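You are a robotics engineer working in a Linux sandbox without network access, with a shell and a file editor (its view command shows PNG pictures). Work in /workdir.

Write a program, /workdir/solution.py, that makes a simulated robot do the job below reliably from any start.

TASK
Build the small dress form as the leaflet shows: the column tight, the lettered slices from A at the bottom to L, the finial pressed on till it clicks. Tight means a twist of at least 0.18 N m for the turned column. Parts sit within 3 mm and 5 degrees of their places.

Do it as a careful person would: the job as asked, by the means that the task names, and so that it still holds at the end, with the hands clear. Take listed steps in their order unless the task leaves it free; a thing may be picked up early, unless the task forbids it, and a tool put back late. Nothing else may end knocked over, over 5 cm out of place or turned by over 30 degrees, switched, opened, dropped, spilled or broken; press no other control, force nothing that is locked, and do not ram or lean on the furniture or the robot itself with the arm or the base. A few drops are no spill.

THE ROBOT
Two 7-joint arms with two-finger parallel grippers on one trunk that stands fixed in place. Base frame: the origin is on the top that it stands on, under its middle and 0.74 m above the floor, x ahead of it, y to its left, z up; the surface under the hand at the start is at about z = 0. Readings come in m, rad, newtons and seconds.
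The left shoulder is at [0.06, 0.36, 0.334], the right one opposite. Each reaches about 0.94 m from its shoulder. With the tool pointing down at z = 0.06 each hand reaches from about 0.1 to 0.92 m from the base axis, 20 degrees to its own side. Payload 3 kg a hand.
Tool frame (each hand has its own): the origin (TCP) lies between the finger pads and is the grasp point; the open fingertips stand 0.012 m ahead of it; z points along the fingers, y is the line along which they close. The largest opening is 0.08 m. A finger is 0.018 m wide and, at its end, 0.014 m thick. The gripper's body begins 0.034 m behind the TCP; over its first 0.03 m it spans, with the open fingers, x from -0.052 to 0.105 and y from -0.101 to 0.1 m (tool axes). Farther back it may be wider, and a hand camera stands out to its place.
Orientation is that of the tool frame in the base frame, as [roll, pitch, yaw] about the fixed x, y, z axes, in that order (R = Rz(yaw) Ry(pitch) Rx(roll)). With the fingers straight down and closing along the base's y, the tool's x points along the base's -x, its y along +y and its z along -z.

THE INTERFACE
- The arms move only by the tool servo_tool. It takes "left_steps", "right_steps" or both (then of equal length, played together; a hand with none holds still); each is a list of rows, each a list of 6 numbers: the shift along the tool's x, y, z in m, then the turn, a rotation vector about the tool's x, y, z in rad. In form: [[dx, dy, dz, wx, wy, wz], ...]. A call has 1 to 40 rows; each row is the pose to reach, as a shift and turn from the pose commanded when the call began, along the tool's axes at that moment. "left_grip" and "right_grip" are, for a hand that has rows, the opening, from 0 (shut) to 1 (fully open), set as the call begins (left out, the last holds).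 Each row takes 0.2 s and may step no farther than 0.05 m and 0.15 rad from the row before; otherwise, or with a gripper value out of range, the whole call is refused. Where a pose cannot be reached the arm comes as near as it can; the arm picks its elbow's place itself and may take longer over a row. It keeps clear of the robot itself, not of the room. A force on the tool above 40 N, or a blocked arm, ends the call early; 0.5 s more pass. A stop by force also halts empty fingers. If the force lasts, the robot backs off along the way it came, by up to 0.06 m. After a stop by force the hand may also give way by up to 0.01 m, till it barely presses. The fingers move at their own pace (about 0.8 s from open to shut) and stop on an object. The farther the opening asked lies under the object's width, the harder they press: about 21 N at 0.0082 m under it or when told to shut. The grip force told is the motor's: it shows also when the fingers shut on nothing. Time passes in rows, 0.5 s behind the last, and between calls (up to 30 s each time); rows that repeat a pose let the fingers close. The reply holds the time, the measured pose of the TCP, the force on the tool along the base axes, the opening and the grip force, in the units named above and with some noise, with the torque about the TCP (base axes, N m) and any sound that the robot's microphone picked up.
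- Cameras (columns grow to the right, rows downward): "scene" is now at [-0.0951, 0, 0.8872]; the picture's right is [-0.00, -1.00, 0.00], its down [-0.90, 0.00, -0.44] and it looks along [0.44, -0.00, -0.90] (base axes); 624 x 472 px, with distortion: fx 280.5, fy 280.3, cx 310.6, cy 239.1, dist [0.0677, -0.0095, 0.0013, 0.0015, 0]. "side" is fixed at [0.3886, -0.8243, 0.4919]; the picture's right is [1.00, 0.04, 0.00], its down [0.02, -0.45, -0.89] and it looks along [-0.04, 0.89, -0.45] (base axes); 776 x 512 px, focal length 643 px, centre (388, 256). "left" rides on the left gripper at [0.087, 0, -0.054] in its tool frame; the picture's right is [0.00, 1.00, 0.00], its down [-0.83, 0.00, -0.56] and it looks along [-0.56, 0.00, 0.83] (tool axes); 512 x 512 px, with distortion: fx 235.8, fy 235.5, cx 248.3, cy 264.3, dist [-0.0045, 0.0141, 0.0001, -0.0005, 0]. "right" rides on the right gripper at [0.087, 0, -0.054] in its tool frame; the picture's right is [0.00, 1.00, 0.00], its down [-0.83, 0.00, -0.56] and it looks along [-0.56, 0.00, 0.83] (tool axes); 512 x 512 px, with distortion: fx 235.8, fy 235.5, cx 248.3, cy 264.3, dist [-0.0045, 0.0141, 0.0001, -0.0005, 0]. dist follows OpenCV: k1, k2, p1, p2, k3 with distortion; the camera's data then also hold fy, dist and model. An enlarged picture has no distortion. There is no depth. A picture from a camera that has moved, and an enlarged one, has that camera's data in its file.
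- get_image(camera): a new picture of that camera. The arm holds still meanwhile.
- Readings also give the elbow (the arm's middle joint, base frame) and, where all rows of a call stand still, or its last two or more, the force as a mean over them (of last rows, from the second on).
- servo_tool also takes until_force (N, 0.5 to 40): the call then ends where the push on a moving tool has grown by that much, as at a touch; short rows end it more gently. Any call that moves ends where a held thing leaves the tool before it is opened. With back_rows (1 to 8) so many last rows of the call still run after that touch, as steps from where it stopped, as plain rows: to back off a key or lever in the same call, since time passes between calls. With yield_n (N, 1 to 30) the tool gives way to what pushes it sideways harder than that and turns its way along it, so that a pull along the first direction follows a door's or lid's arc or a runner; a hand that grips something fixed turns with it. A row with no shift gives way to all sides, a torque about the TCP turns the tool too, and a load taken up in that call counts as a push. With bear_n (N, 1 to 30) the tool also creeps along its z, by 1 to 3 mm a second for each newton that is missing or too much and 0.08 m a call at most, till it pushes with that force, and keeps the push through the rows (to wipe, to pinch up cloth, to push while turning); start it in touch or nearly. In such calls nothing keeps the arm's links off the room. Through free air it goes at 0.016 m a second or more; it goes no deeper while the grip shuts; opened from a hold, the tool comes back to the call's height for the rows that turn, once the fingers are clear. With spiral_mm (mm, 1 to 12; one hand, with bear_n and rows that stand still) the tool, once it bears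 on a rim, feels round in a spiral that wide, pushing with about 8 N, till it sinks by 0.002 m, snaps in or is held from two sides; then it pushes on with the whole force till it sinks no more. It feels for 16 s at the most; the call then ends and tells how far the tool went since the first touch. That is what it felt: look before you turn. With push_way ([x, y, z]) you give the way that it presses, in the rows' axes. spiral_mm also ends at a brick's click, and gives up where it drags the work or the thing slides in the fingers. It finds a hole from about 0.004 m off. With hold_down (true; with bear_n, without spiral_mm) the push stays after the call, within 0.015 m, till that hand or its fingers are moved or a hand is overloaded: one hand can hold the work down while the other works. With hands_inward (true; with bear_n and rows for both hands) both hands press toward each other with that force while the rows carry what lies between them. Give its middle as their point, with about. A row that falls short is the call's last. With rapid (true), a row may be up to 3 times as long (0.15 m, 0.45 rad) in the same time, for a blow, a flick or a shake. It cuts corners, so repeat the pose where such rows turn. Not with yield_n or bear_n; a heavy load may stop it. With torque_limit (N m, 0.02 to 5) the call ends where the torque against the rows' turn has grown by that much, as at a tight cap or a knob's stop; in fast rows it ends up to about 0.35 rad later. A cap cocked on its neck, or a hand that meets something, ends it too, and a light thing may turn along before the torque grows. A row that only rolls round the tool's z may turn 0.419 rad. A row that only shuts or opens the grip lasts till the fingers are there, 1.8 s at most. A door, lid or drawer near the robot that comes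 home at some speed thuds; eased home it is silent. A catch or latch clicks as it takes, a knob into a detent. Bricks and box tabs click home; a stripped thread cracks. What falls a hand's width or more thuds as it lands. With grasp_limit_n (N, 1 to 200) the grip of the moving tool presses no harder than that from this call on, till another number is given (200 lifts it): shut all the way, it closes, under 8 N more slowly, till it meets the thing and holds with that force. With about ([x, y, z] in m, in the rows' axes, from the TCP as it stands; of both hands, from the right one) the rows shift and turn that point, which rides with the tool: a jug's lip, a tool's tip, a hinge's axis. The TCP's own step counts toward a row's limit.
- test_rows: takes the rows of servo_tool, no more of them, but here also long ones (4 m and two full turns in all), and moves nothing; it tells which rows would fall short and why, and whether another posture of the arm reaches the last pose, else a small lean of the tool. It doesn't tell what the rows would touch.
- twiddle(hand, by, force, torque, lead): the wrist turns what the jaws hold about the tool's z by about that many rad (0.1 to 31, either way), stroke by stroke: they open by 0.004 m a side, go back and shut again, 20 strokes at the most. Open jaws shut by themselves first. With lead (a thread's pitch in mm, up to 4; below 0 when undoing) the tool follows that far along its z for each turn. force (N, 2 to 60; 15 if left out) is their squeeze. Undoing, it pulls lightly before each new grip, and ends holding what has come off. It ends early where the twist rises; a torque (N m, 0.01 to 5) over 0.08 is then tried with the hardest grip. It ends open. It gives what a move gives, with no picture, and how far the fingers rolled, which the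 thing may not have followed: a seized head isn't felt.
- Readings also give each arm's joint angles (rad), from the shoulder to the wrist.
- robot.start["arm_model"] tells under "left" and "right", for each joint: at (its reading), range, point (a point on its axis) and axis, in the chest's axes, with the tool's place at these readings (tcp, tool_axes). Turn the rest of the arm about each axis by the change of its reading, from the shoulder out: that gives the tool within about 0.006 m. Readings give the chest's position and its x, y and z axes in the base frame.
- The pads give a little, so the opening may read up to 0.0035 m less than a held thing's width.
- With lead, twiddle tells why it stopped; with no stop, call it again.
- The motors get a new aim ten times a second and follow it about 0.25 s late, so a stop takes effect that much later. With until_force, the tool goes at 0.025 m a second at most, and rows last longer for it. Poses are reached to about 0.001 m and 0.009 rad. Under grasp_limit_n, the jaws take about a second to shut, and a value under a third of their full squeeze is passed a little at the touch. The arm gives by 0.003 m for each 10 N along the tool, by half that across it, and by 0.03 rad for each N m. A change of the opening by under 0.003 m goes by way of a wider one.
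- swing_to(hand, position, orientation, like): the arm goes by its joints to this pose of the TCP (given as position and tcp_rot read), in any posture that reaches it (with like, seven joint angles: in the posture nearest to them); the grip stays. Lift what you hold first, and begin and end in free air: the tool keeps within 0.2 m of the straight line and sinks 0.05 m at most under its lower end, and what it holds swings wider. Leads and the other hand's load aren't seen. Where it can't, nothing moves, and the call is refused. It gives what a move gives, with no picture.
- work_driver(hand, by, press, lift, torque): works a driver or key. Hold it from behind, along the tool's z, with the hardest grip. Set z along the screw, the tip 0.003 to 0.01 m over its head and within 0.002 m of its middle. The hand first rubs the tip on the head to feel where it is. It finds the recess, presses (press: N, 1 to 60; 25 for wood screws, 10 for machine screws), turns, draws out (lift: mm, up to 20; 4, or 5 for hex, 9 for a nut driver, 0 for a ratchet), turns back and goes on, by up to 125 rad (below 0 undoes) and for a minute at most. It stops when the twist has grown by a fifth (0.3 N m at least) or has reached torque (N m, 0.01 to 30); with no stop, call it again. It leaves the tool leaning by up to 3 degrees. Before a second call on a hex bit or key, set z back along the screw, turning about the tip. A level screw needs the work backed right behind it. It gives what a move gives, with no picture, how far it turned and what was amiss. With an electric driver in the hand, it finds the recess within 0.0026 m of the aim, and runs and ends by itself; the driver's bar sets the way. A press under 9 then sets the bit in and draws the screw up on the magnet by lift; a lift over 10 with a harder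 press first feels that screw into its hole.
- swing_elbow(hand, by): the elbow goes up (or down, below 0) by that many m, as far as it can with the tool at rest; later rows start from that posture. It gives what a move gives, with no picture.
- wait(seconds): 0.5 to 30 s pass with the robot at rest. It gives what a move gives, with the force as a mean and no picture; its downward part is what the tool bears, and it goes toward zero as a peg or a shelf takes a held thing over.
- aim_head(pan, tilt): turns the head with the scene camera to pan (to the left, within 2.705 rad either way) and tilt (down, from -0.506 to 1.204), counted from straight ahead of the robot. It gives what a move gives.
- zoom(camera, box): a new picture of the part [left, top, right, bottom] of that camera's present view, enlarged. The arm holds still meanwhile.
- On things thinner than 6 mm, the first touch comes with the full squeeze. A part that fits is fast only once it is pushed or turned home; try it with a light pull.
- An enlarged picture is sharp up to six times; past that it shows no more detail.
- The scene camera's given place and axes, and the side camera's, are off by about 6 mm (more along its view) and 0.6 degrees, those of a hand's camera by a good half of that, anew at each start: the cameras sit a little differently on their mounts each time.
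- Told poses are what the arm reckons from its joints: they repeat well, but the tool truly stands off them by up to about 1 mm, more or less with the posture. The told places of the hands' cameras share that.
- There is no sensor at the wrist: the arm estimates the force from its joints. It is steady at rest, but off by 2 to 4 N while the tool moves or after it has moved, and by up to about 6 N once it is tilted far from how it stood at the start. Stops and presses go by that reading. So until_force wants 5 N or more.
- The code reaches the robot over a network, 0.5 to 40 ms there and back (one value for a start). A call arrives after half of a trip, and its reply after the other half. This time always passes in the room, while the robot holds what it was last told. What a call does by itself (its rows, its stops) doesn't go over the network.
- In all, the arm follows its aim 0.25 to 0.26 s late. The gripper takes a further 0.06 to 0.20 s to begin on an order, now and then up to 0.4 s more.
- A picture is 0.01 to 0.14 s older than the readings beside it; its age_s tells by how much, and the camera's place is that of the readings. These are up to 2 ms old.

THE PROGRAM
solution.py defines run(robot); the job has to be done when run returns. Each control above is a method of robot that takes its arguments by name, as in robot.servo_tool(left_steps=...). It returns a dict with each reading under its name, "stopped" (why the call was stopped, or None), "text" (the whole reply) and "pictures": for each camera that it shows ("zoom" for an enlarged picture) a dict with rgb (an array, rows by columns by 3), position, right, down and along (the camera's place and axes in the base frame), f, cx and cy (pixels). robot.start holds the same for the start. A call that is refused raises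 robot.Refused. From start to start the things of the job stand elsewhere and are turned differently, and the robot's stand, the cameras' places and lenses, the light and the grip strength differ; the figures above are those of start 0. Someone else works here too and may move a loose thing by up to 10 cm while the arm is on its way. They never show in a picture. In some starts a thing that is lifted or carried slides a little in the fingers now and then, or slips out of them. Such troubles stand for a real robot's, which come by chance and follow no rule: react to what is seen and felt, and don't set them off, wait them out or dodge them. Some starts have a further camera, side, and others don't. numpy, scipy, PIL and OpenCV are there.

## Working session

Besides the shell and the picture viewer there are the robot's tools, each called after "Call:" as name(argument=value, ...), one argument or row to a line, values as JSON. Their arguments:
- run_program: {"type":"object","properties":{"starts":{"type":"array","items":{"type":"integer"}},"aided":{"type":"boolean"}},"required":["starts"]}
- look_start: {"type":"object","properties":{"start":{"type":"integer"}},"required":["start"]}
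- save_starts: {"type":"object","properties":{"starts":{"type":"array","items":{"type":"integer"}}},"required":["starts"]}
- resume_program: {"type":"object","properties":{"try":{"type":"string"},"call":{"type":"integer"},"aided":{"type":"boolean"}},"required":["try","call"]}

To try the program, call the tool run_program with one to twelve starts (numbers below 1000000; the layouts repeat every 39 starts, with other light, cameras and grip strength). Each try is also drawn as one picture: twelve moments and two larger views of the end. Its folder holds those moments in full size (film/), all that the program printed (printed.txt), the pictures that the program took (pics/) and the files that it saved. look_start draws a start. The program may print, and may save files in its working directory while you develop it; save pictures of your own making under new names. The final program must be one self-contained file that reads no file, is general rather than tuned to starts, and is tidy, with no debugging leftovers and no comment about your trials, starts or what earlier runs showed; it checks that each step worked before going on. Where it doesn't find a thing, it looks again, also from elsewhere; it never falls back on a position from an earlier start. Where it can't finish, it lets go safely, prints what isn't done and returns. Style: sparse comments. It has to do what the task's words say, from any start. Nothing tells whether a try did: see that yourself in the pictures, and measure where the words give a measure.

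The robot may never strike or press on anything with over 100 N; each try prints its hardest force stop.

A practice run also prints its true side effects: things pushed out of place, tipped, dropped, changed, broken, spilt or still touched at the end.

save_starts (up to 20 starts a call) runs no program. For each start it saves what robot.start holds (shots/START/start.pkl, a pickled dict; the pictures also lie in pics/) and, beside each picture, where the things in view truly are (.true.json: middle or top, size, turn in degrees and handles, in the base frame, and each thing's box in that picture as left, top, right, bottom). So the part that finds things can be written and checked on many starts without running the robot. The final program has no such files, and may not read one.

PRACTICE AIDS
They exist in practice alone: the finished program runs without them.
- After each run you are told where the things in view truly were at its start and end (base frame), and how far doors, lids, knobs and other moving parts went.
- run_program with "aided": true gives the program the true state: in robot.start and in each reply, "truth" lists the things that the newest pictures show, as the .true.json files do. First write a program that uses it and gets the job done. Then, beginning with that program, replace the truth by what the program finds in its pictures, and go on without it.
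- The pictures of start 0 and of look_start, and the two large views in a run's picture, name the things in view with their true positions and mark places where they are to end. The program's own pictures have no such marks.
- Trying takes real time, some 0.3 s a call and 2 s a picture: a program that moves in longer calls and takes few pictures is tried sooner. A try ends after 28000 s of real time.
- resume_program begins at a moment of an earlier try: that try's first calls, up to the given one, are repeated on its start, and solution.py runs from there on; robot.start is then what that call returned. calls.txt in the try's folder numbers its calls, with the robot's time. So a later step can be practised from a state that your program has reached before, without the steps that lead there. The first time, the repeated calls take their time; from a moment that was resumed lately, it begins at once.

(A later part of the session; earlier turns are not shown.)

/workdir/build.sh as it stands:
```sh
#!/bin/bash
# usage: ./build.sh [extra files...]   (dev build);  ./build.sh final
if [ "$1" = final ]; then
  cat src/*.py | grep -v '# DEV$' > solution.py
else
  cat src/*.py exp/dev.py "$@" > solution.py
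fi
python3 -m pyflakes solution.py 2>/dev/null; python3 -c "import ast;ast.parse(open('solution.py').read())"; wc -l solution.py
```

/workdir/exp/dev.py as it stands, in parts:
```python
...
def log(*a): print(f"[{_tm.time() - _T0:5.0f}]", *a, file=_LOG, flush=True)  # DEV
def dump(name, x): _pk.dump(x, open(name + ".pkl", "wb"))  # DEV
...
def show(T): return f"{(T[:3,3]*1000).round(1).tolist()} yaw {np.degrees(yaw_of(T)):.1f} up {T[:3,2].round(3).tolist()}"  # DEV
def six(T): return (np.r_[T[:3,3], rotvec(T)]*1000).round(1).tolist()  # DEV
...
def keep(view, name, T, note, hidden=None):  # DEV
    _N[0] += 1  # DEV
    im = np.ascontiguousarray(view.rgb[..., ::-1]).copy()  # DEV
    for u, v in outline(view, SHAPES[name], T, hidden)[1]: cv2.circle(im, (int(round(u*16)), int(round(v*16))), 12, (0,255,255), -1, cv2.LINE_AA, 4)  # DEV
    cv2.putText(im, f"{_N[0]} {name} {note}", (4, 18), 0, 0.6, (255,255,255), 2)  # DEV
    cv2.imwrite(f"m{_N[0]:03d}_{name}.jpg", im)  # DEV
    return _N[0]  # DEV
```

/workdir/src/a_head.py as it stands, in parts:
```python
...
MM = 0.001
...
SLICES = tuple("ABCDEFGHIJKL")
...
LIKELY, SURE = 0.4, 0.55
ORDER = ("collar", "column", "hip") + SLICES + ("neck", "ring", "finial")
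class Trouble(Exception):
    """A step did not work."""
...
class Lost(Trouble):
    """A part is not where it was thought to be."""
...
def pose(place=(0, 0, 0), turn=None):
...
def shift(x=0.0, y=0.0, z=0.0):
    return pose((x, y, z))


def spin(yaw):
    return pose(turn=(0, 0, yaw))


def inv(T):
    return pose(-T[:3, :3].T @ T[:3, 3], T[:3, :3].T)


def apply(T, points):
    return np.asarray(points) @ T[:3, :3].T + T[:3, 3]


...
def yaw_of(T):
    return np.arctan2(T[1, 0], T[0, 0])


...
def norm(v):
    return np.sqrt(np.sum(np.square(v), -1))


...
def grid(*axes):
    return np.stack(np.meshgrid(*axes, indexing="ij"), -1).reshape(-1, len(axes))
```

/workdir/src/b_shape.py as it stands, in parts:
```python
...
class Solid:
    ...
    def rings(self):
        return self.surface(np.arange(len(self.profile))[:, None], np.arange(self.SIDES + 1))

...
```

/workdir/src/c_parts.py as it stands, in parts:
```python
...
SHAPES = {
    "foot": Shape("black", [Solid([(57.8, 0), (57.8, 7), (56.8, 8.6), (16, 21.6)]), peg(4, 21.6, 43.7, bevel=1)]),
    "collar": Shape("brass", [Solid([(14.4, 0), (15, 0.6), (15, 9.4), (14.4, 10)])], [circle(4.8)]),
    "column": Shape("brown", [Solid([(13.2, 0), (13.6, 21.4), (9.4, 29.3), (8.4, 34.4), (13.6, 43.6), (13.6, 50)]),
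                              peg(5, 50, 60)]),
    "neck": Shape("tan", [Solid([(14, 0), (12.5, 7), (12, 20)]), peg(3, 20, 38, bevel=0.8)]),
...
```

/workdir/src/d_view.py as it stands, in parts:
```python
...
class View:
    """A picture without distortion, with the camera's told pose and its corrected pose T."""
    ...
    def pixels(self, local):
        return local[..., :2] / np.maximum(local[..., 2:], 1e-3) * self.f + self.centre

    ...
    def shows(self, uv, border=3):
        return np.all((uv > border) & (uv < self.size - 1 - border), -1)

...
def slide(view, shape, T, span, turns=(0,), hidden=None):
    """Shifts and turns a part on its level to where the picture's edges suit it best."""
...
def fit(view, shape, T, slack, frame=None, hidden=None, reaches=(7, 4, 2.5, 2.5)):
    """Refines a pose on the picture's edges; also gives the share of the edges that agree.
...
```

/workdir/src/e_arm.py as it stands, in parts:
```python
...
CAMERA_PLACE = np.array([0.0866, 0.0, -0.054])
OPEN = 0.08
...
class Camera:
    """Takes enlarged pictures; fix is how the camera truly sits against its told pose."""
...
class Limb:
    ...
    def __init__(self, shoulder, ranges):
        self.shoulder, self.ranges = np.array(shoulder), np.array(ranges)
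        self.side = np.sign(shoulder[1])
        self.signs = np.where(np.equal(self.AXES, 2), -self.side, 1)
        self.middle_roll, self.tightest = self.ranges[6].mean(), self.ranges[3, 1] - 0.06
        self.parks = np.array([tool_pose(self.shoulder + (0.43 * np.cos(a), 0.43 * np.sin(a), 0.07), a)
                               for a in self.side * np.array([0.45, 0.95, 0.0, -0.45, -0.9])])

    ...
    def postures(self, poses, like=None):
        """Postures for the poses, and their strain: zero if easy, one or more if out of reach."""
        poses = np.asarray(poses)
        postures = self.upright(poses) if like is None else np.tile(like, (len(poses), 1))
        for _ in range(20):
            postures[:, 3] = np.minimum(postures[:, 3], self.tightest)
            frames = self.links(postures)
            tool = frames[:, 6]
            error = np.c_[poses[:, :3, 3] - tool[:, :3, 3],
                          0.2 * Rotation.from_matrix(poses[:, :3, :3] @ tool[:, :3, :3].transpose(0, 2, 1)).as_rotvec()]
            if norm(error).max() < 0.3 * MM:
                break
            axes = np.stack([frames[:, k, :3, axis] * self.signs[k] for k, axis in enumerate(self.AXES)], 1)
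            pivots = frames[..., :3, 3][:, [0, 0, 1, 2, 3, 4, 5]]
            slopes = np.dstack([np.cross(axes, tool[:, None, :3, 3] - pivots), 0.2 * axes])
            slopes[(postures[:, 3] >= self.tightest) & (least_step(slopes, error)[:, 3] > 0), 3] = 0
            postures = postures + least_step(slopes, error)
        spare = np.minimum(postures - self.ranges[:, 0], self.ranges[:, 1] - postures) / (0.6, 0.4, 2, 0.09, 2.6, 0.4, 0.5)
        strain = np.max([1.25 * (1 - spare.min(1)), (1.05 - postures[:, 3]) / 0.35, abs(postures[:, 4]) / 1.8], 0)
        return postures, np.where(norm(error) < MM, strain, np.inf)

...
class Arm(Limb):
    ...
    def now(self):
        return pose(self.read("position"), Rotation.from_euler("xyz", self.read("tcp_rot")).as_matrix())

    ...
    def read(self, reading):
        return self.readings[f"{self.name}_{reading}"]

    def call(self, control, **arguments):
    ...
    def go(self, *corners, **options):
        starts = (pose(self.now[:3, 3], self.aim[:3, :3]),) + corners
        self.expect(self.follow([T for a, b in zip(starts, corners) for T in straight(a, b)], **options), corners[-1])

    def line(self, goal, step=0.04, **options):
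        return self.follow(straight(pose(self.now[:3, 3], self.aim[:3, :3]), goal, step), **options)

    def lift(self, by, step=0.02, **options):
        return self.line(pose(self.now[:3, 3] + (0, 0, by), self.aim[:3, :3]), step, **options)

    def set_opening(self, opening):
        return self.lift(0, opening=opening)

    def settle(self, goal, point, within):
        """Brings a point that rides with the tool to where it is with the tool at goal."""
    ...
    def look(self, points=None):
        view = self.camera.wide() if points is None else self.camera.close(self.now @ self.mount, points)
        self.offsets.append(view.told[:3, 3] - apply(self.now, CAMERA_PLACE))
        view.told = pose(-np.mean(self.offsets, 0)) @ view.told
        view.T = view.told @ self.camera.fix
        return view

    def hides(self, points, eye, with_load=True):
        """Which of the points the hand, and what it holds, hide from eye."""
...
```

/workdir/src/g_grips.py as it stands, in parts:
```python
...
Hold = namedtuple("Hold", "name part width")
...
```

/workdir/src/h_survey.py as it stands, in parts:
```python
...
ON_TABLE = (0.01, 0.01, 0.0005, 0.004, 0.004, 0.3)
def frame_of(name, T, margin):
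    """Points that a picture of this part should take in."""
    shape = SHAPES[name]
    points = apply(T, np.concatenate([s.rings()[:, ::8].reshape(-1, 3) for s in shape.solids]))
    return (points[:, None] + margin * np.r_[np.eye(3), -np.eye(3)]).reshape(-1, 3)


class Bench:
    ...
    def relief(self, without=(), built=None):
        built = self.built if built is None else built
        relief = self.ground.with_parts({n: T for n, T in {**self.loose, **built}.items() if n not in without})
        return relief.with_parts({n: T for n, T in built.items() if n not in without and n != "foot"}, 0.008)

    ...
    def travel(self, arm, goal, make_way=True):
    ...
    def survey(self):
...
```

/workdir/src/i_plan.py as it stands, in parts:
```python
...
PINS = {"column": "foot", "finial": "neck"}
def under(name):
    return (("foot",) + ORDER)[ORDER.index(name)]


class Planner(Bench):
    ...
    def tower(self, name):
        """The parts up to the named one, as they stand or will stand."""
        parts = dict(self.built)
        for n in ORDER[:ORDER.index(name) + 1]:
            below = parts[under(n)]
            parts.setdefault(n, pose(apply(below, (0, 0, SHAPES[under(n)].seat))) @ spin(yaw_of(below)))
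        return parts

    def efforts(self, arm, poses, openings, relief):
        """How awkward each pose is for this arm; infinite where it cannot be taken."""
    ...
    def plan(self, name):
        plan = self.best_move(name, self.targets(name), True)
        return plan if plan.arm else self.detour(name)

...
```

```bash
cd /workdir; sed -i 's/self.ranges\[3, 1\] - 0.06/self.ranges[3, 1] - 0.03/; s/(0.6, 0.4, 2, 0.09, 2.6, 0.4, 0.5)/(0.6, 0.4, 2, 0.05, 2.6, 0.4, 0.5)/' src/e_arm.py
cat > src/j_build.py <<'EOF'
# ---------------------------------------------------------------- building

ON_TOWER = (0.005, 0.005, 0.002, 0.006, 0.006, 0.1)
IN_HAND = (0.004, 0.0006, 0.003, 0.01, 0.06, 0.05)


def level(T):
    return pose(T[:3, 3]) @ spin(yaw_of(T))


class Builder(Planner):
    """Moves the parts."""

    def measure(self, arm, name, T, slack, span=0.008, hidden=None, frame=None):
        """A part's pose in a close picture, and how well the picture agrees with it."""
        shape, hidden = SHAPES[name], hidden or arm.hides
        view = arm.look(frame_of(name, T, span + 0.004))
        guesses = (T, slide(view, shape, T, span, (0,) if shape.round else (-0.12, -0.06, 0, 0.06, 0.12), hidden)[0])
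        found = max((fit(view, shape, guess, slack, frame, hidden, (14, 10, 7, 4, 2.5, 2.5)) for guess in guesses),
                    key=lambda result: result[1])
        log("   measure", keep(view, name, found[0], f"{found[1]:.2f}", hidden), name, round(found[1], 2), show(found[0]), "moved", six(inv(T) @ found[0]), truth_of(name))  # DEV
        return found

    def locate(self, arm, name):
        T, agreement = self.measure(arm, name, self.loose[name], ON_TABLE, 0.012)
        if agreement < LIKELY:
            raise Lost(f"{name} has moved")
        self.loose[name] = level(T)
        return self.loose[name]

    def gauge_hold(self, arm):
        """Measures how the part sits in the fingers."""
        name = arm.hold.name
        T, agreement = self.measure(arm, name, arm.now @ arm.hold.part, IN_HAND,
                                    hidden=functools.partial(arm.hides, with_load=False), frame=arm.now)
        if agreement < LIKELY:
            raise Trouble(f"{name} cannot be made out in the fingers")
        arm.hold = arm.hold._replace(part=inv(arm.now) @ T)

    def pick(self, name, arm, grip):
        goal = self.loose[name] @ grip.tool
        hover = shift(z=SHAPES[name].height + 0.034 - goal[2, 3])
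        arm.set_opening(grip.opening)
        self.travel(arm, hover @ goal)
        goal = self.locate(arm, name) @ grip.tool
        arm.go(shift(z=-0.016) @ hover @ goal)
        arm.line(goal, 0.005, until_force=8)
        if arm.now[2, 3] > goal[2, 3] + 0.003:
            raise Trouble(f"something is in the way of the fingers at {name}")
        goal = self.locate(arm, name) @ grip.tool
        arm.settle(goal, (0, 0, 0), 0.8 * MM)
        arm.set_opening(0)
        if not -0.005 < arm.gap - grip.width < 0.003:
            raise Trouble(f"the fingers did not close on {name}")
        arm.hold = Hold(name, inv(arm.now) @ self.loose.pop(name), arm.gap)
        arm.hold.part[1, 3] = inv(grip.tool)[1, 3]
        arm.lift(0.03, 0.012)

    def release(self, arm):
        """Opens the fingers and lifts them clear; gives the pose in which the part was left."""
        hold, arm.hold = arm.hold, None
        T = arm.now @ hold.part
        arm.set_opening(min(hold.width + 0.016, OPEN))
        arm.lift(max(frame_of(hold.name, T, 0.028)[:, 2].max() - arm.now[2, 3], 0.02))
        return T

    def lower(self, arm, target, force=8):
        """Lowers the held part till it bears; gives how far above the target it then is."""
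        goal = target @ inv(arm.hold.part)
        arm.lift(goal[2, 3] - arm.now[2, 3] - 0.003, 0.0025, until_force=force)
        return (arm.now @ arm.hold.part)[2, 3] - target[2, 3]

    def set_down(self, arm, target):
        name = arm.hold.name
        self.travel(arm, shift(z=0.035) @ target @ inv(arm.hold.part))
        with contextlib.suppress(Trouble):
            self.gauge_hold(arm)
        arm.go(shift(z=0.008) @ target @ inv(arm.hold.part))
        self.lower(arm, target, 6)
        self.release(arm)
        self.loose[name] = target

    def lookout(self, arm, goal, name):
        """A pose near goal from which the camera sees the top of the named part past the load."""
        shape = SHAPES[name]
        points = apply(self.built[name], np.concatenate([s.rings()[[-1] if s is shape.body else [0, -1], ::4].reshape(-1, 3)
                                                         for s in shape.solids]))
        steps = grid((0, -0.03, -0.055, -0.08, -0.105), (0, -0.04, 0.04), (0.045, 0.075, 0.11))
        poses = [pose(apply(spin(yaw_of(goal)), step)) @ goal for step in steps]
        costs = 0.4 * self.efforts(arm, poses, arm.gap, self.relief()) + 2 * norm(steps * (1, 2, 1))
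        for k, T in enumerate(poses):
            framed = arm.camera.plain.shows(arm.camera.plain.pixels(apply(inv(T @ arm.mount), points)), 25)
            hidden = arm.hides(apply(arm.now @ inv(T), points), apply(arm.now, CAMERA_PLACE))
            costs[k] += 2 * np.mean(hidden | ~framed)
        return poses[costs.argmin()]

    def gauge_tower(self, arm, name):
        """Measures a part of the tower, and moves what is known of the others along with it."""
        def hidden(points, eye):
            above = [(SHAPES[n], inv(T)) for n, T in self.built.items() if T[2, 3] > self.built[name][2, 3] + MM]
            return np.any([arm.hides(points, eye)] + [s.hides(apply(T, points), apply(T, eye)) for s, T in above], 0)

        T, agreement = self.measure(arm, name, self.built[name], ON_TOWER, hidden=hidden)
        if agreement < LIKELY:
            raise Trouble(f"{name} is not seen where it was put")
        change = level(T) @ inv(self.built[name])
        self.built = {n: change @ part for n, part in self.built.items()}

    def fit_on(self, arm, target):
        """Lowers the held part onto the pins of the tower; gives its place there."""
        name = arm.hold.name
        pin = PINS.get(name, under(name))
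        for _ in range(4):
            self.travel(arm, self.lookout(arm, target @ inv(arm.hold.part), pin))
            self.gauge_hold(arm)
            self.gauge_tower(arm, pin)
            seat = self.tower(name)[name]
            target = seat if name in SLICES else pose(seat[:3, 3], target[:3, :3])
            depth = self.built[pin][2, 3] + SHAPES[pin].height - seat[2, 3]
            above = shift(z=depth + 0.003) @ target @ inv(arm.hold.part)
            arm.go(shift(z=0.012) @ above, above)
            arm.settle(above, arm.hold.part[:3, 3], 0.4 * MM)
            log("   before", six(inv(target) @ arm.now @ arm.hold.part))  # DEV
            left = self.lower(arm, target)
            log("   LEFT", name, round(left * 1000, 1), "of", round(depth * 1000, 1), six(inv(target) @ arm.now @ arm.hold.part))  # DEV
            if left < max(depth - 0.004, 0.002) if name in PINS else left < 0.002:
                return target
            arm.lift(depth + 0.01, 0.008)
        raise Trouble(f"{name} does not go onto {pin}")

    def screw(self, arm, target):
        hold, arm.hold = arm.hold, None
        for _ in range(2):
            reply = arm.call("twiddle", hand=arm.name, by=31, force=20, torque=0.3, lead=1.25)
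            self.measure(arm, "column", target, (0.001, 0.001, 0.004, 0.005, 0.005, 0.1)); log(truth_of("foot"))  # DEV
            if reply["stopped"]:
                break
        arm.hold = hold

    def press(self, arm, target):
        arm.lift(-0.012, 0.001, until_force=30)

    def mount(self, arm, target):
        name = arm.hold.name
        target = self.fit_on(arm, target)
        if name == "column":
            self.screw(arm, target)
        if name == "finial":
            self.press(arm, target)
        self.release(arm)
        self.built[name] = target
        self.measure(arm, name, target, ON_TOWER)

    def carry_out(self, name, plan):
        log("PLAN", name, plan.arm.name, round(plan.cost, 1), "grip", plan.grip.cost, "final", plan.final, show(plan.target))  # DEV
        self.pick(name, plan.arm, plan.grip)
        (self.mount if plan.final else self.set_down)(plan.arm, plan.target)

    def build(self):
        self.survey()
        self.built["foot"] = level(self.loose.pop("foot"))
        for name in ORDER:
            while name not in self.built:
                self.carry_out(name, self.plan(name))
        for arm in self.arms:
            self.travel(arm, arm.parks[0])


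def run(robot):
    spy(robot)  # DEV
    builder = Builder(robot)
    try:
        builder.build()
    except Trouble as trouble:
        print(trouble)
    print("real", round(_tm.time() - _T0), "cpu", round(_tm.process_time()))  # DEV
EOF
cat >> exp/dev.py <<'EOF'
_TRUTH = [[]]  # DEV
def spy(robot):  # DEV
    z = Camera.zoom  # DEV
    def zoom(self, box):  # DEV
        reply = self.robot.zoom(camera=self.name, box=[int(b) for b in box])  # DEV
        _TRUTH[0] = reply.get("truth", [])  # DEV
        return View(reply["pictures"]["zoom"], self.fix)  # DEV
    Camera.zoom = zoom  # DEV
def truth_of(name, T=None):  # DEV
    t = _TRUTH[0]  # DEV
    if not t: return ""  # DEV
    dump("truth", t)  # DEV
    t = t if isinstance(t, list) else t.get("things", t)  # DEV
    key = "slice" if name in SLICES else name  # DEV
    try: c = [x for x in t if key in x["name"].split()[-1] or key == x["name"].split()[0] == "hip"]  # DEV
    except Exception: return "?"  # DEV
    if T is not None: c = sorted(c, key=lambda x: norm(np.array(x["middle"]) - apply(T, (0, 0, SHAPES[name].height / 2))))[:1]  # DEV
    return "TRUE " + str([(x.get("middle"), x.get("turned", x.get("turn"))) for x in c])  # DEV
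EOF
sed -i 's/truth_of(name))/truth_of(name, found[0]))/' src/j_build.py; python3 -c "
import json,glob
print(open(glob.glob('shots/0/pics/*scene.true.json')[0]).read()[:400])"; ./build.sh
```

```text
{"time_s": 0.0, "things": [{"name": "form foot", "centre": [0.386, 0.033, 0.022], "size": [0.116, 0.116, 0.044], "yaw": -92.0, "tilt": 0, "foot_top_z": [0.0, 0.044], "box": [284, 214, 317, 244]}, {"name": "column collar", "centre": [0.149, 0.033, 0.005], "size": [0.03, 0.03, 0.01], "yaw": -37.0, "tilt": 0, "foot_top_z": [0.0, 0.01], "box": [295, 288, 304, 299]}, {"name": "hip plate", "centre": [0.
1403 solution.py
```

```bash
cd /workdir; sed -i 's/x\["middle"\]/x["centre"]/; s/(x.get("middle"), x.get("turned", x.get("turn")))/(x["centre"], x.get("yaw"), x.get("tilt"), x.get("foot_top_z"))/' exp/dev.py; ./build.sh
```

```text
1403 solution.py
```

Call:
run_program(
  starts=[1,2,3],
  aided=true,
)

```text
start 1: the program ran to its end; ended at 267 s after 152 calls; force stops 0; side effects: none; picture: runs/009_start1/film.png
truly, at the start (base frame, m): form foot middle [0.371, 0.14, 0.022], turned -83.0 degrees; column collar middle [0.363, 0.509, 0.005], turned -135.0 degrees; hip plate middle [0.492, 0.14, 0.011], turned -98.0 degrees; form slice middle [0.366, 0.305, 0.01], turned -109.0 degrees; form slice middle [0.119, -0.111, 0.01], turned -137.0 degrees; form slice middle [0.264, 0.362, 0.01], turned 179.0 degrees; form slice middle [0.377, 0.01, 0.01], turned 21.0 degrees; form slice middle [0.468, 0.43, 0.01], turned 155.0 degrees; form slice middle [0.488, -0.127, 0.01], turned -33.0 degrees; form slice middle [0.484, 0.28, 0.01], turned 126.0 degrees; form slice middle [0.279, -0.024, 0.01], turned -89.0 degrees; form slice middle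 [0.364, 0.414, 0.01], turned -77.0 degrees; form slice middle [0.371, -0.121, 0.01], turned -57.0 degrees; form slice middle [0.251, 0.247, 0.01], turned 76.0 degrees; form slice middle [0.488, 0.023, 0.011], turned -45.0 degrees; form neck middle [0.23, 0.461, 0.019], turned 36.0 degrees
truly, at the end (base frame, m): form foot middle [0.369, 0.142, 0.022], turned 153.0 degrees; column collar middle [0.369, 0.142, 0.027], turned 31.0 degrees; hip plate middle [0.37, 0.141, 0.092], turned -137.0 degrees; form slice middle [0.37, 0.142, 0.106], turned -137.0 degrees; form slice middle [0.119, -0.111, 0.01], turned -137.0 degrees; form slice middle [0.264, 0.362, 0.01], turned 179.0 degrees; form slice middle [0.377, 0.01, 0.01], turned 21.0 degrees; form slice middle [0.468, 0.43, 0.01], turned 155.0 degrees; form slice middle [0.488, -0.127, 0.01], turned -33.0 degrees; form slice middle [0.484, 0.28, 0.01], turned 126.0 degrees; form slice middle [0.279, -0.024, 0.01], turned -89.0 degrees; form slice middle [0.364, 0.414, 0.01], turned -77.0 degrees; form slice middle [0.371, -0.121, 0.01], turned -57.0 degrees; form slice middle [0.251, 0.247, 0.01], turned 76.0 degrees; form slice middle [0.488, 0.023, 0.011], turned -45.0 degrees; form neck middle [0.23, 0.461, 0.019], turned 36.0 degrees
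it found no way there; nothing moved
real 402 cpu 10

start 2: the program ran to its end; ended at 277 s after 178 calls; force stops 0; side effects: none; picture: runs/009_start2/film.png
truly, at the start (base frame, m): form foot middle [0.362, 0.132, 0.022], turned 176.0 degrees; column collar middle [0.192, 0.151, 0.005], turned -28.0 degrees; hip plate middle [0.482, 0.144, 0.011], turned -110.0 degrees; form slice middle [0.362, 0.293, 0.01], turned -101.0 degrees; form slice middle [0.211, -0.147, 0.01], turned 122.0 degrees; form slice middle [0.249, 0.405, 0.01], turned -89.0 degrees; form slice middle [0.325, 0.01, 0.01], turned -155.0 degrees; form slice middle [0.467, 0.403, 0.01], turned 164.0 degrees; form slice middle [0.497, -0.148, 0.01], turned -109.0 degrees; form slice middle [0.453, 0.306, 0.01], turned 120.0 degrees; form slice middle [0.122, -0.028, 0.01], turned 77.0 degrees; form slice middle [0.362, 0.437, 0.01], turned -73.0 degrees; form slice middle [0.375, -0.109, 0.01], turned 143.0 degrees; form slice middle [0.179, 0.239, 0.01], turned 60.0 degrees; form slice middle [0.48, 0.04, 0.011], turned 107.0 degrees; form neck middle [0.201, 0.498, 0.019], turned -175.0 degrees
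truly, at the end (base frame, m): form foot middle [0.362, 0.132, 0.022], turned 176.0 degrees; column collar middle [0.362, 0.132, 0.027], turned -49.0 degrees; hip plate middle [0.364, 0.131, 0.092], turned -133.0 degrees; form slice middle [0.364, 0.131, 0.106], turned -133.0 degrees; form slice middle [0.365, 0.13, 0.119], turned -133.0 degrees; form slice middle [0.249, 0.405, 0.01], turned -89.0 degrees; form slice middle [0.325, 0.01, 0.01], turned -155.0 degrees; form slice middle [0.467, 0.403, 0.01], turned 164.0 degrees; form slice middle [0.497, -0.148, 0.01], turned -109.0 degrees; form slice middle [0.453, 0.306, 0.01], turned 120.0 degrees; form slice middle [0.122, -0.028, 0.01], turned 77.0 degrees; form slice middle [0.362, 0.437, 0.01], turned -73.0 degrees; form slice middle [0.375, -0.109, 0.01], turned 143.0 degrees; form slice middle [0.179, 0.239, 0.01], turned 60.0 degrees; form slice middle [0.48, 0.04, 0.011], turned 107.0 degrees; form neck middle [0.201, 0.498, 0.019], turned -175.0 degrees
the left hand was stopped on its way
real 486 cpu 9

start 3: the program ran to its end; ended at 243 s after 135 calls; force stops 0; side effects: none; picture: runs/009_start3/film.png
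truly, at the start (base frame, m): form foot middle [0.46, 0.081, 0.022], turned -173.0 degrees; column collar middle [0.273, -0.068, 0.005], turned 163.0 degrees; hip plate middle [0.454, 0.405, 0.011], turned 11.0 degrees; form slice middle [0.335, 0.19, 0.01], turned -176.0 degrees; form slice middle [0.164, -0.194, 0.01], turned -84.0 degrees; form slice middle [0.197, 0.389, 0.01], turned 158.0 degrees; form slice middle [0.358, -0.06, 0.01], turned 105.0 degrees; form slice middle [0.5, 0.309, 0.01], turned -123.0 degrees; form slice middle [0.408, -0.197, 0.01], turned 64.0 degrees; form slice middle [0.428, 0.201, 0.01], turned 115.0 degrees; form slice middle [0.158, 0.001, 0.01], turned 52.0 degrees; form slice middle [0.361, 0.3, 0.01], turned -97.0 degrees; form slice middle [0.306, -0.257, 0.01], turned 148.0 degrees; form slice middle [0.163, 0.118, 0.01], turned -130.0 degrees; form slice middle [0.493, -0.114, 0.011], turned 8.0 degrees; form neck middle [0.29, 0.331, 0.019], turned 28.0 degrees
truly, at the end (base frame, m): form foot middle [0.458, 0.083, 0.022], turned 118.0 degrees; column collar middle [0.457, 0.083, 0.027], turned 116.0 degrees; hip plate middle [0.459, 0.084, 0.092], turned -21.0 degrees; form slice middle [0.459, 0.084, 0.106], turned -21.0 degrees; form slice middle [0.441, 0.013, 0.016], turned -21.0 degrees; form slice middle [0.197, 0.389, 0.01], turned 158.0 degrees; form slice middle [0.358, -0.06, 0.01], turned 105.0 degrees; form slice middle [0.5, 0.309, 0.01], turned -123.0 degrees; form slice middle [0.408, -0.197, 0.01], turned 64.0 degrees; form slice middle [0.428, 0.201, 0.01], turned 115.0 degrees; form slice middle [0.158, 0.001, 0.01], turned 52.0 degrees; form slice middle [0.361, 0.3, 0.01], turned -97.0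 degrees; form slice middle [0.306, -0.257, 0.01], turned 148.0 degrees; form slice middle [0.163, 0.118, 0.01], turned -130.0 degrees; form slice middle [0.493, -0.114, 0.011], turned 8.0 degrees; form neck middle [0.29, 0.331, 0.019], turned 28.0 degrees
B slipped out of the fingers
real 393 cpu 8
```

```bash
cd /workdir; d=$(ls -td runs/*start1/ | head -1); echo $d; grep -v patch $d/log.txt | cut -c1-260 | head -120
```

```text
runs/009_start1/
[    1]   1.3 l servo [491.4, 276.7, 360.0] yaw 0.00 gap 79.9 F [0.6, 0.1, -1.2] M [0.13, 0.01, -0.01]
[    2]   2.0 r servo [528.1, -201.0, 360.6] yaw -0.00 gap 79.9 F [-1.4, -0.8, -1.0] M [0.02, -0.12, -0.13]
[    6]   3.7 l swing [419.8, 142.0, 439.5] yaw -0.00 gap 79.9 F [2.0, 1.3, -0.1] M [-0.06, 0.11, 0.12]
[   26]   9.0 l swing [419.9, 440.8, 439.9] yaw -0.00 gap 79.9 F [0.7, -1.2, -0.2] M [0.19, 0.01, -0.12]
[   32]   10.8 r swing [419.4, -159.6, 439.9] yaw -0.00 gap 79.9 F [-0.6, -1.0, -1.3] M [0.3, -0.13, -0.21]
[   36] found {'F': 0.82, 'finial': 0.6, 'H': 0.84, 'J': 0.83, 'D': 0.84, 'L': 0.8, 'B': 0.83, 'ring': 0.78, 'K': 0.78, 'column': 0.65, 'G': 0.73, 'hip': 0.68, 'A': 0.74, 'foot': 0.62, 'C': 0.73, 'I': 0.69, 'collar': 0.67, 'neck': 0.75, 'E': 0.64}
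[   39]   13.8 r swing [447.1, -547.0, 404.2] yaw -0.45 gap 79.9 F [-0.2, 0.6, 0.2] M [0.09, 0.05, -0.2]
[   41]   16.3 l swing [335.7, 22.5, 239.3] yaw -0.33 gap 79.9 F [1.0, 0.8, -0.9] M [-0.15, 0.01, 0.0]
[   44]   17.8 l swing [374.1, 9.7, 79.7] yaw -0.33 gap 79.9 F [0.7, 0.2, 0.6] M [0.04, 0.05, 0.08]
[   48]   20.2 l swing [371.9, -29.9, 79.4] yaw -1.62 gap 79.9 F [1.6, 1.1, -0.1] M [-0.03, 0.18, 0.1]
[   51]   22.7 l swing [373.8, 10.3, 79.5] yaw -2.92 gap 79.9 F [0.2, 1.3, -0.2] M [-0.19, -0.2, -0.01]
[   53]    calibration view 0.76
[   53]    calibration view 0.7
[   53]    calibration view 0.75
[   53]    calibration view 0.78
[   53] calibrated left D [ 0.56  2.22  1.92  0.84 -5.56  0.37] 0.0001586868907801886
[   57]   26.4 l swing [446.9, 547.4, 403.8] yaw 0.45 gap 79.9 F [1.5, -0.1, -0.9] M [0.04, 0.14, 0.06]
[   59]   29.0 r swing [328.8, -125.4, 238.8] yaw 0.15 gap 79.9 F [-0.9, -2.0, -0.1] M [0.32, -0.24, -0.07]
[   62]   30.7 r swing [369.0, -120.5, 79.2] yaw 0.15 gap 79.9 F [0.4, -1.7, 0.7] M [0.28, 0.1, 0.0]
[   65]   33.0 r swing [373.7, -79.9, 78.8] yaw 1.44 gap 79.9 F [-0.8, -1.5, 1.0] M [0.22, -0.17, -0.08]
[   69]   35.6 r swing [368.7, -120.0, 79.1] yaw 2.74 gap 79.9 F [-0.5, -0.6, -0.4] M [0.17, 0.0, -0.03]
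[   70]    calibration view 0.76
[   70]    calibration view 0.71
[   70]    calibration view 0.63
[   70]    calibration view 0.74
[   70] calibrated right J [ 4.49  0.11  1.75 -5.28 -9.35 -3.58] 0.00021553777297138681
[   71] PLAN collar left 0.0 grip 0 final True [368.0, 138.2, 21.3] yaw -69.5 up [0.0, 0.0, 1.0]
[   72]   37.5 l servo [447.3, 547.1, 403.7] yaw 0.45 gap 44.0 F [0.2, 1.4, -0.5] M [-0.13, -0.07, 0.04]
[   76]   41.5 l swing [366.2, 507.1, 43.8] yaw -1.97 gap 44.0 F [2.4, 0.8, -0.3] M [0.02, 0.1, 0.08]
[   78]    measure 1 collar 0.6 [362.7, 509.2, -0.3] yaw -1.2 up [0.001, 0.003, 1.0] moved [-4.2, 2.3, -0.0, -4.3, 1.8, -13.6] TRUE [([0.363, 0.509, 0.005], -135.0, 0, [0.0, 0.01])]
[   79]   42.2 l servo [363.5, 508.2, 28.0] yaw -1.98 gap 44.0 F [1.5, 0.9, -0.6] M [-0.15, 0.06, 0.12]
[   80]   43.3 l servo [362.2, 510.3, 14.1] yaw -1.98 gap 44.0 F [1.5, 0.7, 0.0] M [-0.11, 0.03, 0.13]
[   81]    measure 2 collar 0.69 [363.3, 509.2, -0.0] yaw -1.0 up [0.0, 0.005, 1.0] moved [0.6, 0.0, 0.3, -5.2, 0.1, 2.8] TRUE [([0.363, 0.509, 0.005], -135.0, 0, [0.0, 0.01])]
[   82]   44.1 l servo [364.1, 508.8, 14.1] yaw -1.98 gap 44.0 F [0.6, 0.9, -0.3] M [-0.17, 0.0, 0.09]
[   83]   44.8 l servo [363.0, 508.7, 14.1] yaw -1.98 gap 44.0 F [-0.1, 0.9, 0.1] M [-0.2, -0.03, 0.06]
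[   84]   45.9 l servo [363.1, 508.8, 14.0] yaw -1.99 gap 28.8 F [0.9, 2.0, -0.6] M [-0.31, 0.03, 0.11]
[   86]   47.0 l servo [362.6, 508.7, 43.7] yaw -1.99 gap 28.8 F [0.7, 0.0, -2.8] M [0.06, 0.11, 0.07]
[   91]   50.5 r swing [446.6, -547.1, 403.9] yaw -0.45 gap 79.9 F [0.6, 0.2, -1.4] M [0.16, 0.11, -0.21]
[   94]   52.9 l swing [367.3, 137.8, 80.0] yaw 3.10 gap 28.8 F [1.0, 1.9, -1.5] M [-0.09, 0.15, -0.04]
[   95]    measure 3 collar 0.77 [367.6, 137.5, 65.8] yaw -69.4 up [0.016, 0.006, 1.0] moved [0.3, -0.1, -0.2, -12.6, 0.8, -0.3] TRUE [([0.367, 0.138, 0.071], 156.0, 0, [0.066, 0.076])]
[   96]    measure 4 foot 0.66 [371.4, 139.3, -0.2] yaw -2.0 up [-0.003, 0.006, 1.0] moved [3.4, 1.2, 0.1, -5.6, -2.9, -0.8] TRUE [([0.371, 0.14, 0.022], -83.0, 0, [0.0, 0.044])]
[   97]   53.9 l servo [371.0, 139.8, 61.0] yaw 3.10 gap 28.8 F [0.7, 0.4, -0.6] M [-0.12, -0.01, 0.12]
[   97]    before [-0.2, 0.2, 25.3, -0.3, -1.2, -0.1]
[  101]   56.9 l servo [371.1, 140.0, 36.0] yaw 3.10 gap 28.8 F [0.5, 1.0, 0.9] M [-0.1, 0.04, 0.12] stopped in row 12 (left hand): the force on the tool changed by as much as was asked; the commanded pose now lies on the row's line, as far along as the tool g
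[  101]    LEFT collar 0.3 of 22.1 [-0.3, 0.4, 0.3, -0.3, -1.2, 1.9]
[  102]   58.0 l servo [371.0, 140.0, 35.9] yaw 3.10 gap 44.9 F [0.9, 0.9, 0.0] M [-0.12, 0.0, 0.1]
[  103]   58.9 l servo [371.5, 139.8, 60.1] yaw 3.10 gap 44.9 F [0.9, -0.1, -0.3] M [-0.07, 0.04, -0.1]
[  104]    measure 5 collar 0.59 [371.6, 139.4, 22.4] yaw -69.4 up [0.009, -0.0, 1.0] moved [-0.0, 0.2, 1.0, -8.7, 3.4, 0.6] TRUE [([0.371, 0.14, 0.027], 157.0, 0, [0.022, 0.032])]
[  104] PLAN column left 0.0 grip 0 final True [371.4, 139.3, 31.4] yaw 20.5 up [0.0, 0.0, 1.0]
[  105]   59.8 l servo [371.5, 139.8, 60.2] yaw 3.10 gap 40.9 F [0.7, 0.2, -1.0] M [-0.1, 0.03, -0.1]
[  106]   60.5 l servo [371.3, 139.8, 79.9] yaw 3.10 gap 40.9 F [1.6, 0.1, -0.9] M [0.06, 0.04, 0.04]
[  108]   63.2 l swing [253.8, 99.7, 94.0] yaw -1.96 gap 40.9 F [1.8, 1.3, 0.2] M [-0.1, 0.2, 0.01]
[  109]    measure 6 column 0.64 [254.4, 98.6, -0.8] yaw -0.4 up [-0.003, 0.002, 1.0] moved [0.5, -0.8, -0.5, -2.6, -3.6, -8.5] TRUE []
[  110]   63.9 l servo [254.1, 98.4, 78.0] yaw -1.97 gap 40.9 F [1.9, 1.4, -0.9] M [-0.16, 0.24, 0.18]
[  112]   65.6 l servo [254.6, 98.4, 47.8] yaw -1.97 gap 40.9 F [1.0, 0.5, -0.1] M [-0.07, 0.03, -0.02]
[  113]    measure 7 column 0.64 [254.3, 98.7, -0.5] yaw -1.2 up [-0.004, 0.0, 1.0] moved [-0.1, 0.1, 0.4, 0.0, -4.0, -13.3] TRUE []
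[  114]   66.6 l servo [254.6, 98.4, 48.0] yaw -1.97 gap 25.8 F [1.1, 1.0, 0.9] M [-0.14, 0.06, 0.02]
[  116]   67.7 l servo [254.5, 98.6, 78.4] yaw -1.97 gap 25.8 F [0.0, -0.9, -1.7] M [0.18, -0.04, -0.06]
[  117]   68.8 l swing [371.9, 139.0, 125.2] yaw -1.59 gap 25.8 F [0.3, 0.3, -0.9] M [-0.08, -0.04, -0.12]
[  118]    measure 8 column 0.63 [372.3, 139.3, 76.5] yaw 20.5 up [-0.009, -0.0, 1.0] moved [0.3, 0.0, -0.2, -4.2, -6.3, -0.6] TRUE []
[  119]    measure 9 foot 0.71 [371.4, 139.5, -0.2] yaw -2.3 up [-0.003, 0.007, 1.0] moved [-0.0, 0.3, -0.1, -6.8, -3.6, -4.6] TRUE [([0.371, 0.14, 0.022], -83.0, 0, [0.0, 0.044])]
[  121]   69.8 l servo [370.8, 139.5, 95.2] yaw -1.59 gap 25.8 F [0.0, 0.4, -0.4] M [-0.03, -0.07, 0.12]
[  122]   70.5 l servo [371.8, 139.4, 94.6] yaw -1.59 gap 25.8 F [1.2, 1.7, -0.6] M [-0.11, 0.04, 0.15]
[  122]   71.2 l servo [371.8, 138.2, 95.6] yaw -1.59 gap 25.8 F [0.4, 0.7, -1.1] M [-0.04, 0.01, 0.07]
[  123]   71.9 l servo [371.6, 139.1, 94.5] yaw -1.59 gap 25.8 F [0.3, 0.4, -0.8] M [-0.04, -0.02, 0.11]
[  123]    before [0.1, 0.0, 14.5, 3.5, -0.5, 0.2]
[  125]   73.5 l servo [370.6, 139.2, 85.3] yaw -1.59 gap 25.8 F [1.5, 0.3, 0.5] M [-0.07, 0.08, 0.03] stopped in row 5 (left hand): the force on the tool changed by as much as was asked; the commanded pose now lies on the row's line, as far along as the tool 
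[  125]    LEFT column 5.3 of 12.1 [-0.8, 0.5, 5.3, 3.5, -0.5, 0.2]
[  200]   136.2 l twidd [370.6, 140.1, 81.8] yaw 2.23 gap 40.9 F [1.2, 0.7, -0.3] M [-0.02, -0.05, 0.07] fingers rolled: 18.151 strokes: 7
[  202]    measure 10 column 0.6 [370.6, 139.9, 32.9] yaw 20.5 up [-0.0, 0.003, 1.0] moved [-0.7, 0.6, 1.5, -3.3, 1.0, -1.3] TRUE []
[  202] TRUE [([0.371, 0.14, 0.022], -83.0, 0, [0.0, 0.044])]
[  279]   196.8 l twidd [369.8, 142.3, 78.7] yaw -2.95 gap 40.7 F [0.7, 1.0, 0.9] M [-0.14, 0.0, 0.01] fingers rolled: 11.467 strokes: 6 stopped: the twist at the wrist rose to the torque asked for
[  281]    measure 11 column 0.57 [368.6, 141.9, 31.2] yaw 20.2 up [-0.004, 0.003, 1.0] moved [-1.8, 3.2, -0.2, -4.4, -2.4, -6.2] TRUE []
[  281] TRUE [([0.369, 0.142, 0.022], 153.0, 0, [0.0, 0.044])]
[  282]   198.1 l servo [369.8, 142.3, 78.7] yaw -2.95 gap 41.7 F [0.5, 0.9, 0.6] M [-0.12, -0.03, 0.02]
[  283]   199.0 l servo [369.5, 142.3, 117.9] yaw -2.95 gap 41.7 F [0.7, 0.3, -1.8] M [-0.03, 0.08, 0.02]
[  284]    measure 12 column 0.45 [369.5, 141.9, 31.9] yaw 20.5 up [-0.019, -0.003, 1.0] moved [-1.0, 2.8, 0.6, -4.1, -18.6, -0.6] TRUE []
[  285] PLAN hip left 3.7 grip 3.4 final False [240.0, 84.5, 0.0] yaw -135.0 up [0.0, 0.0, 1.0]
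[  287]   200.8 l servo [369.5, 142.1, 118.1] yaw -2.95 gap 51.7 F [0.3, 0.9, -1.8] M [-0.05, 0.02, 0.03]
[  287]   201.6 l servo [370.4, 141.8, 138.1] yaw -2.95 gap 51.7 F [0.9, 0.8, -0.8] M [-0.13, 0.03, 0.03]
[  290]   205.9 l swing [491.1, 136.2, 54.8] yaw -0.16 gap 51.7 F [0.6, 0.0, 0.6] M [-0.04, 0.06, 0.11]
[  292]    measure 13 hip 0.72 [490.9, 139.1, 0.1] yaw -99.2 up [0.003, -0.001, 1.0] moved [-2.3, -0.7, 0.4, -2.9, 0.6, 0.3] TRUE [([0.492, 0.14, 0.011], -98.0, 0, [0.0, 0.021])]
[  292]   206.7 l servo [491.2, 138.6, 39.0] yaw -0.16 gap 51.7 F [0.3, -0.1, 0.2] M [0.05, 0.06, 0.16]
[  293]   207.8 l servo [491.1, 137.7, 28.2] yaw -0.16 gap 51.7 F [0.7, 0.4, 0.8] M [0.01, 0.09, 0.1]
[  295]    measure 14 hip 0.58 [491.1, 138.8, 0.2] yaw -99.1 up [0.002, -0.0, 1.0] moved [0.3, 0.2, 0.2, -1.7, 0.2, 0.6] TRUE [([0.493, 0.139, 0.011], -98.0, 0, [0.0, 0.021])]
[  296]   209.0 l servo [490.8, 137.6, 28.2] yaw -0.16 gap 35.7 F [0.9, 0.7, 2.5] M [0.06, -0.01, 0.09]
[  298]   210.1 l servo [489.8, 137.8, 57.6] yaw -0.16 gap 35.7 F [1.5, 0.4, -1.9] M [0.03, 0.12, 0.0]
[  299]   210.9 l servo [490.4, 137.8, 97.8] yaw -0.16 gap 35.7 F [1.4, 0.8, -1.2] M [-0.14, 0.2, 0.02]
[  300]   212.5 l swing [238.9, 84.2, 162.9] yaw -0.79 gap 35.6 F [1.4, 1.5, -1.1] M [-0.11, 0.03, 0.06]
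[  302]   213.6 l servo [239.8, 83.7, 62.6] yaw -0.79 gap 35.6 F [0.2, 1.6, -0.3] M [-0.25, -0.04, 0.2]
[  303]    measure 15 hip 0.66 [240.2, 84.5, 34.2] yaw -134.8 up [0.002, -0.002, 1.0] moved [-0.1, -0.3, -0.4, -1.1, 0.7, 2.7] TRUE [([0.241, 0.084, 0.045], -134.0, 0, [0.034, 0.055])]
[  304]   214.4 l servo [240.4, 84.3, 37.2] yaw -0.79 gap 35.6 F [0.6, 0.2, -1.1] M [0.06, 0.03, 0.02]
[  306]   216.0 l servo [240.4, 83.9, 28.1] yaw -0.79 gap 35.6 F [1.1, 1.2, 1.2] M [-0.07, 0.07, 0.01] stopped in row 5 (left hand): the force on the tool changed by as much as was asked; the commanded pose now lies on the row's line, as far along as the tool 
[  306]   216.9 l servo [240.3, 84.0, 28.2] yaw -0.79 gap 51.5 F [1.1, 0.2, 1.0] M [0.06, 0.12, -0.01]
[  308]   217.8 l servo [239.6, 84.0, 48.3] yaw -0.79 gap 51.5 F [1.6, 0.2, -1.5] M [-0.02, 0.14, 0.09]
[  308] PLAN hip right 0.0 grip 0 final True [371.4, 139.5, 81.4] yaw -137.0 up [0.0, 0.0, 1.0]
[  309]   218.7 r servo [446.9, -546.6, 403.6] yaw -0.45 gap 65.0 F [-0.1, -1.6, 0.1] M [0.31, -0.05, -0.06]
[  310]   219.5 l servo [239.4, 84.9, 88.5] yaw -0.79 gap 51.5 F [0.0, 0.2, -1.9] M [-0.02, 0.04, 0.1]
[  314]   222.6 l swing [446.8, 548.0, 404.1] yaw 0.45 gap 51.5 F [1.2, 1.7, -1.3] M [-0.13, -0.02, 0.05]
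[  318]   225.8 r swing [240.9, 83.1, 194.5] yaw 0.78 gap 65.0 F [1.2, -1.1, -0.1] M [0.35, 0.11, 0.01]
[  319]   227.1 r servo [240.4, 84.0, 55.0] yaw 0.78 gap 65.0 F [1.1, -1.8, 0.3] M [0.27, 0.11, -0.06]
[  320]    measure 16 hip 0.72 [241.2, 85.6, 1.1] yaw -134.4 up [-0.004, -0.002, 1.0] moved [-1.6, 0.1, 1.1, 1.5, 4.6, 9.9] TRUE [([0.242, 0.084, 0.011], -134.0, 0, [0.0, 0.021])]
[  321]   227.9 r servo [242.4, 84.8, 40.0] yaw 0.80 gap 65.0 F [-0.5, -1.6, 1.7] M [0.23, -0.01, 0.0]
[  322]   229.4 r servo [242.8, 83.8, 14.1] yaw 0.80 gap 65.0 F [-1.7, -0.4, 1.0] M [0.19, -0.19, -0.04]
[  324]    measure 17 hip 0.72 [240.8, 85.3, 0.6] yaw -134.4 up [-0.004, -0.001, 1.0] moved [0.5, -0.1, -0.6, 2.6, 3.5, -0.2] TRUE [([0.242, 0.084, 0.011], -134.0, 0, [0.0, 0.021])]
[  324]   230.2 r servo [241.6, 84.7, 15.4] yaw 0.80 gap 65.0 F [-0.3, -0.9, -0.6] M [0.26, -0.11, -0.1]
[  327]   231.6 r servo [242.0, 84.5, 15.4] yaw 0.80 gap 50.3 F [-0.3, -1.1, -0.2] M [0.2, -0.06, -0.04]
[  331]   232.7 r servo [241.8, 84.3, 45.2] yaw 0.80 gap 50.3 F [-0.4, -1.0, -2.5] M [0.18, -0.13, -0.19]
[  334]   233.6 r servo [242.0, 84.6, 115.6] yaw 0.80 gap 50.3 F [-0.7, -1.0, -0.5] M [0.16, 0.01, -0.26]
[  338]   235.1 r swing [394.6, 159.0, 141.3] yaw 0.76 gap 50.3 F [-1.3, -1.9, -0.8] M [0.17, -0.04, -0.07]
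[  339]    measure 18 hip 0.72 [392.9, 160.1, 126.1] yaw -136.7 up [-0.004, 0.001, 1.0] moved [0.2, -0.4, -0.3, 4.5, 3.7, 2.5] TRUE [([0.394, 0.159, 0.136], -137.0, 0, [0.125, 0.147])]
[  340]    measure 19 column 0.67 [369.5, 142.9, 32.1] yaw 20.5 up [-0.008, 0.002, 1.0] moved [-0.7, 3.8, 0.7, -4.6, -6.8, 0.2] TRUE []
[  342]   236.2 r servo [370.9, 141.6, 110.4] yaw 0.75 gap 50.3 F [-0.5, -1.8, 0.0] M [0.2, -0.06, -0.1]
[  342]    before [0.3, -0.1, 13.2, -2.4, 1.7, -4.5]
[  346]   238.2 r servo [370.7, 141.2, 97.7] yaw 0.75 gap 50.3 F [-0.9, -2.1, 1.0] M [0.2, 0.01, 0.02] stopped in row 7 (right hand): the force on the tool changed by as much as was asked; the commanded pose now lies on the row's line, as far along as the tool
[  346]    LEFT hip 0.5 of 10.0 [0.7, 0.1, 0.5, -0.4, -0.3, -2.5]
[  348]   239.3 r servo [370.7, 141.2, 97.6] yaw 0.75 gap 66.4 F [-0.4, -1.7, 0.4] M [0.22, 0.0, 0.01]
[  349]   240.2 r servo [371.2, 141.6, 131.3] yaw 0.75 gap 66.4 F [1.3, -0.8, -1.0] M [0.2, 0.25, -0.04]
[  350]    measure 20 hip 0.76 [369.2, 142.1, 82.3] yaw -137.1 up [-0.004, 0.002, 1.0] moved [0.7, 0.4, 0.2, 4.1, 1.8, -2.9] TRUE [([0.37, 0.141, 0.092], -137.0, 0, [0.082, 0.103])]
[  350] PLAN A left 0.0 grip 0 final True [369.5, 142.9, 95.6] yaw -137.0 up [0.0, 0.0, 1.0]
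```

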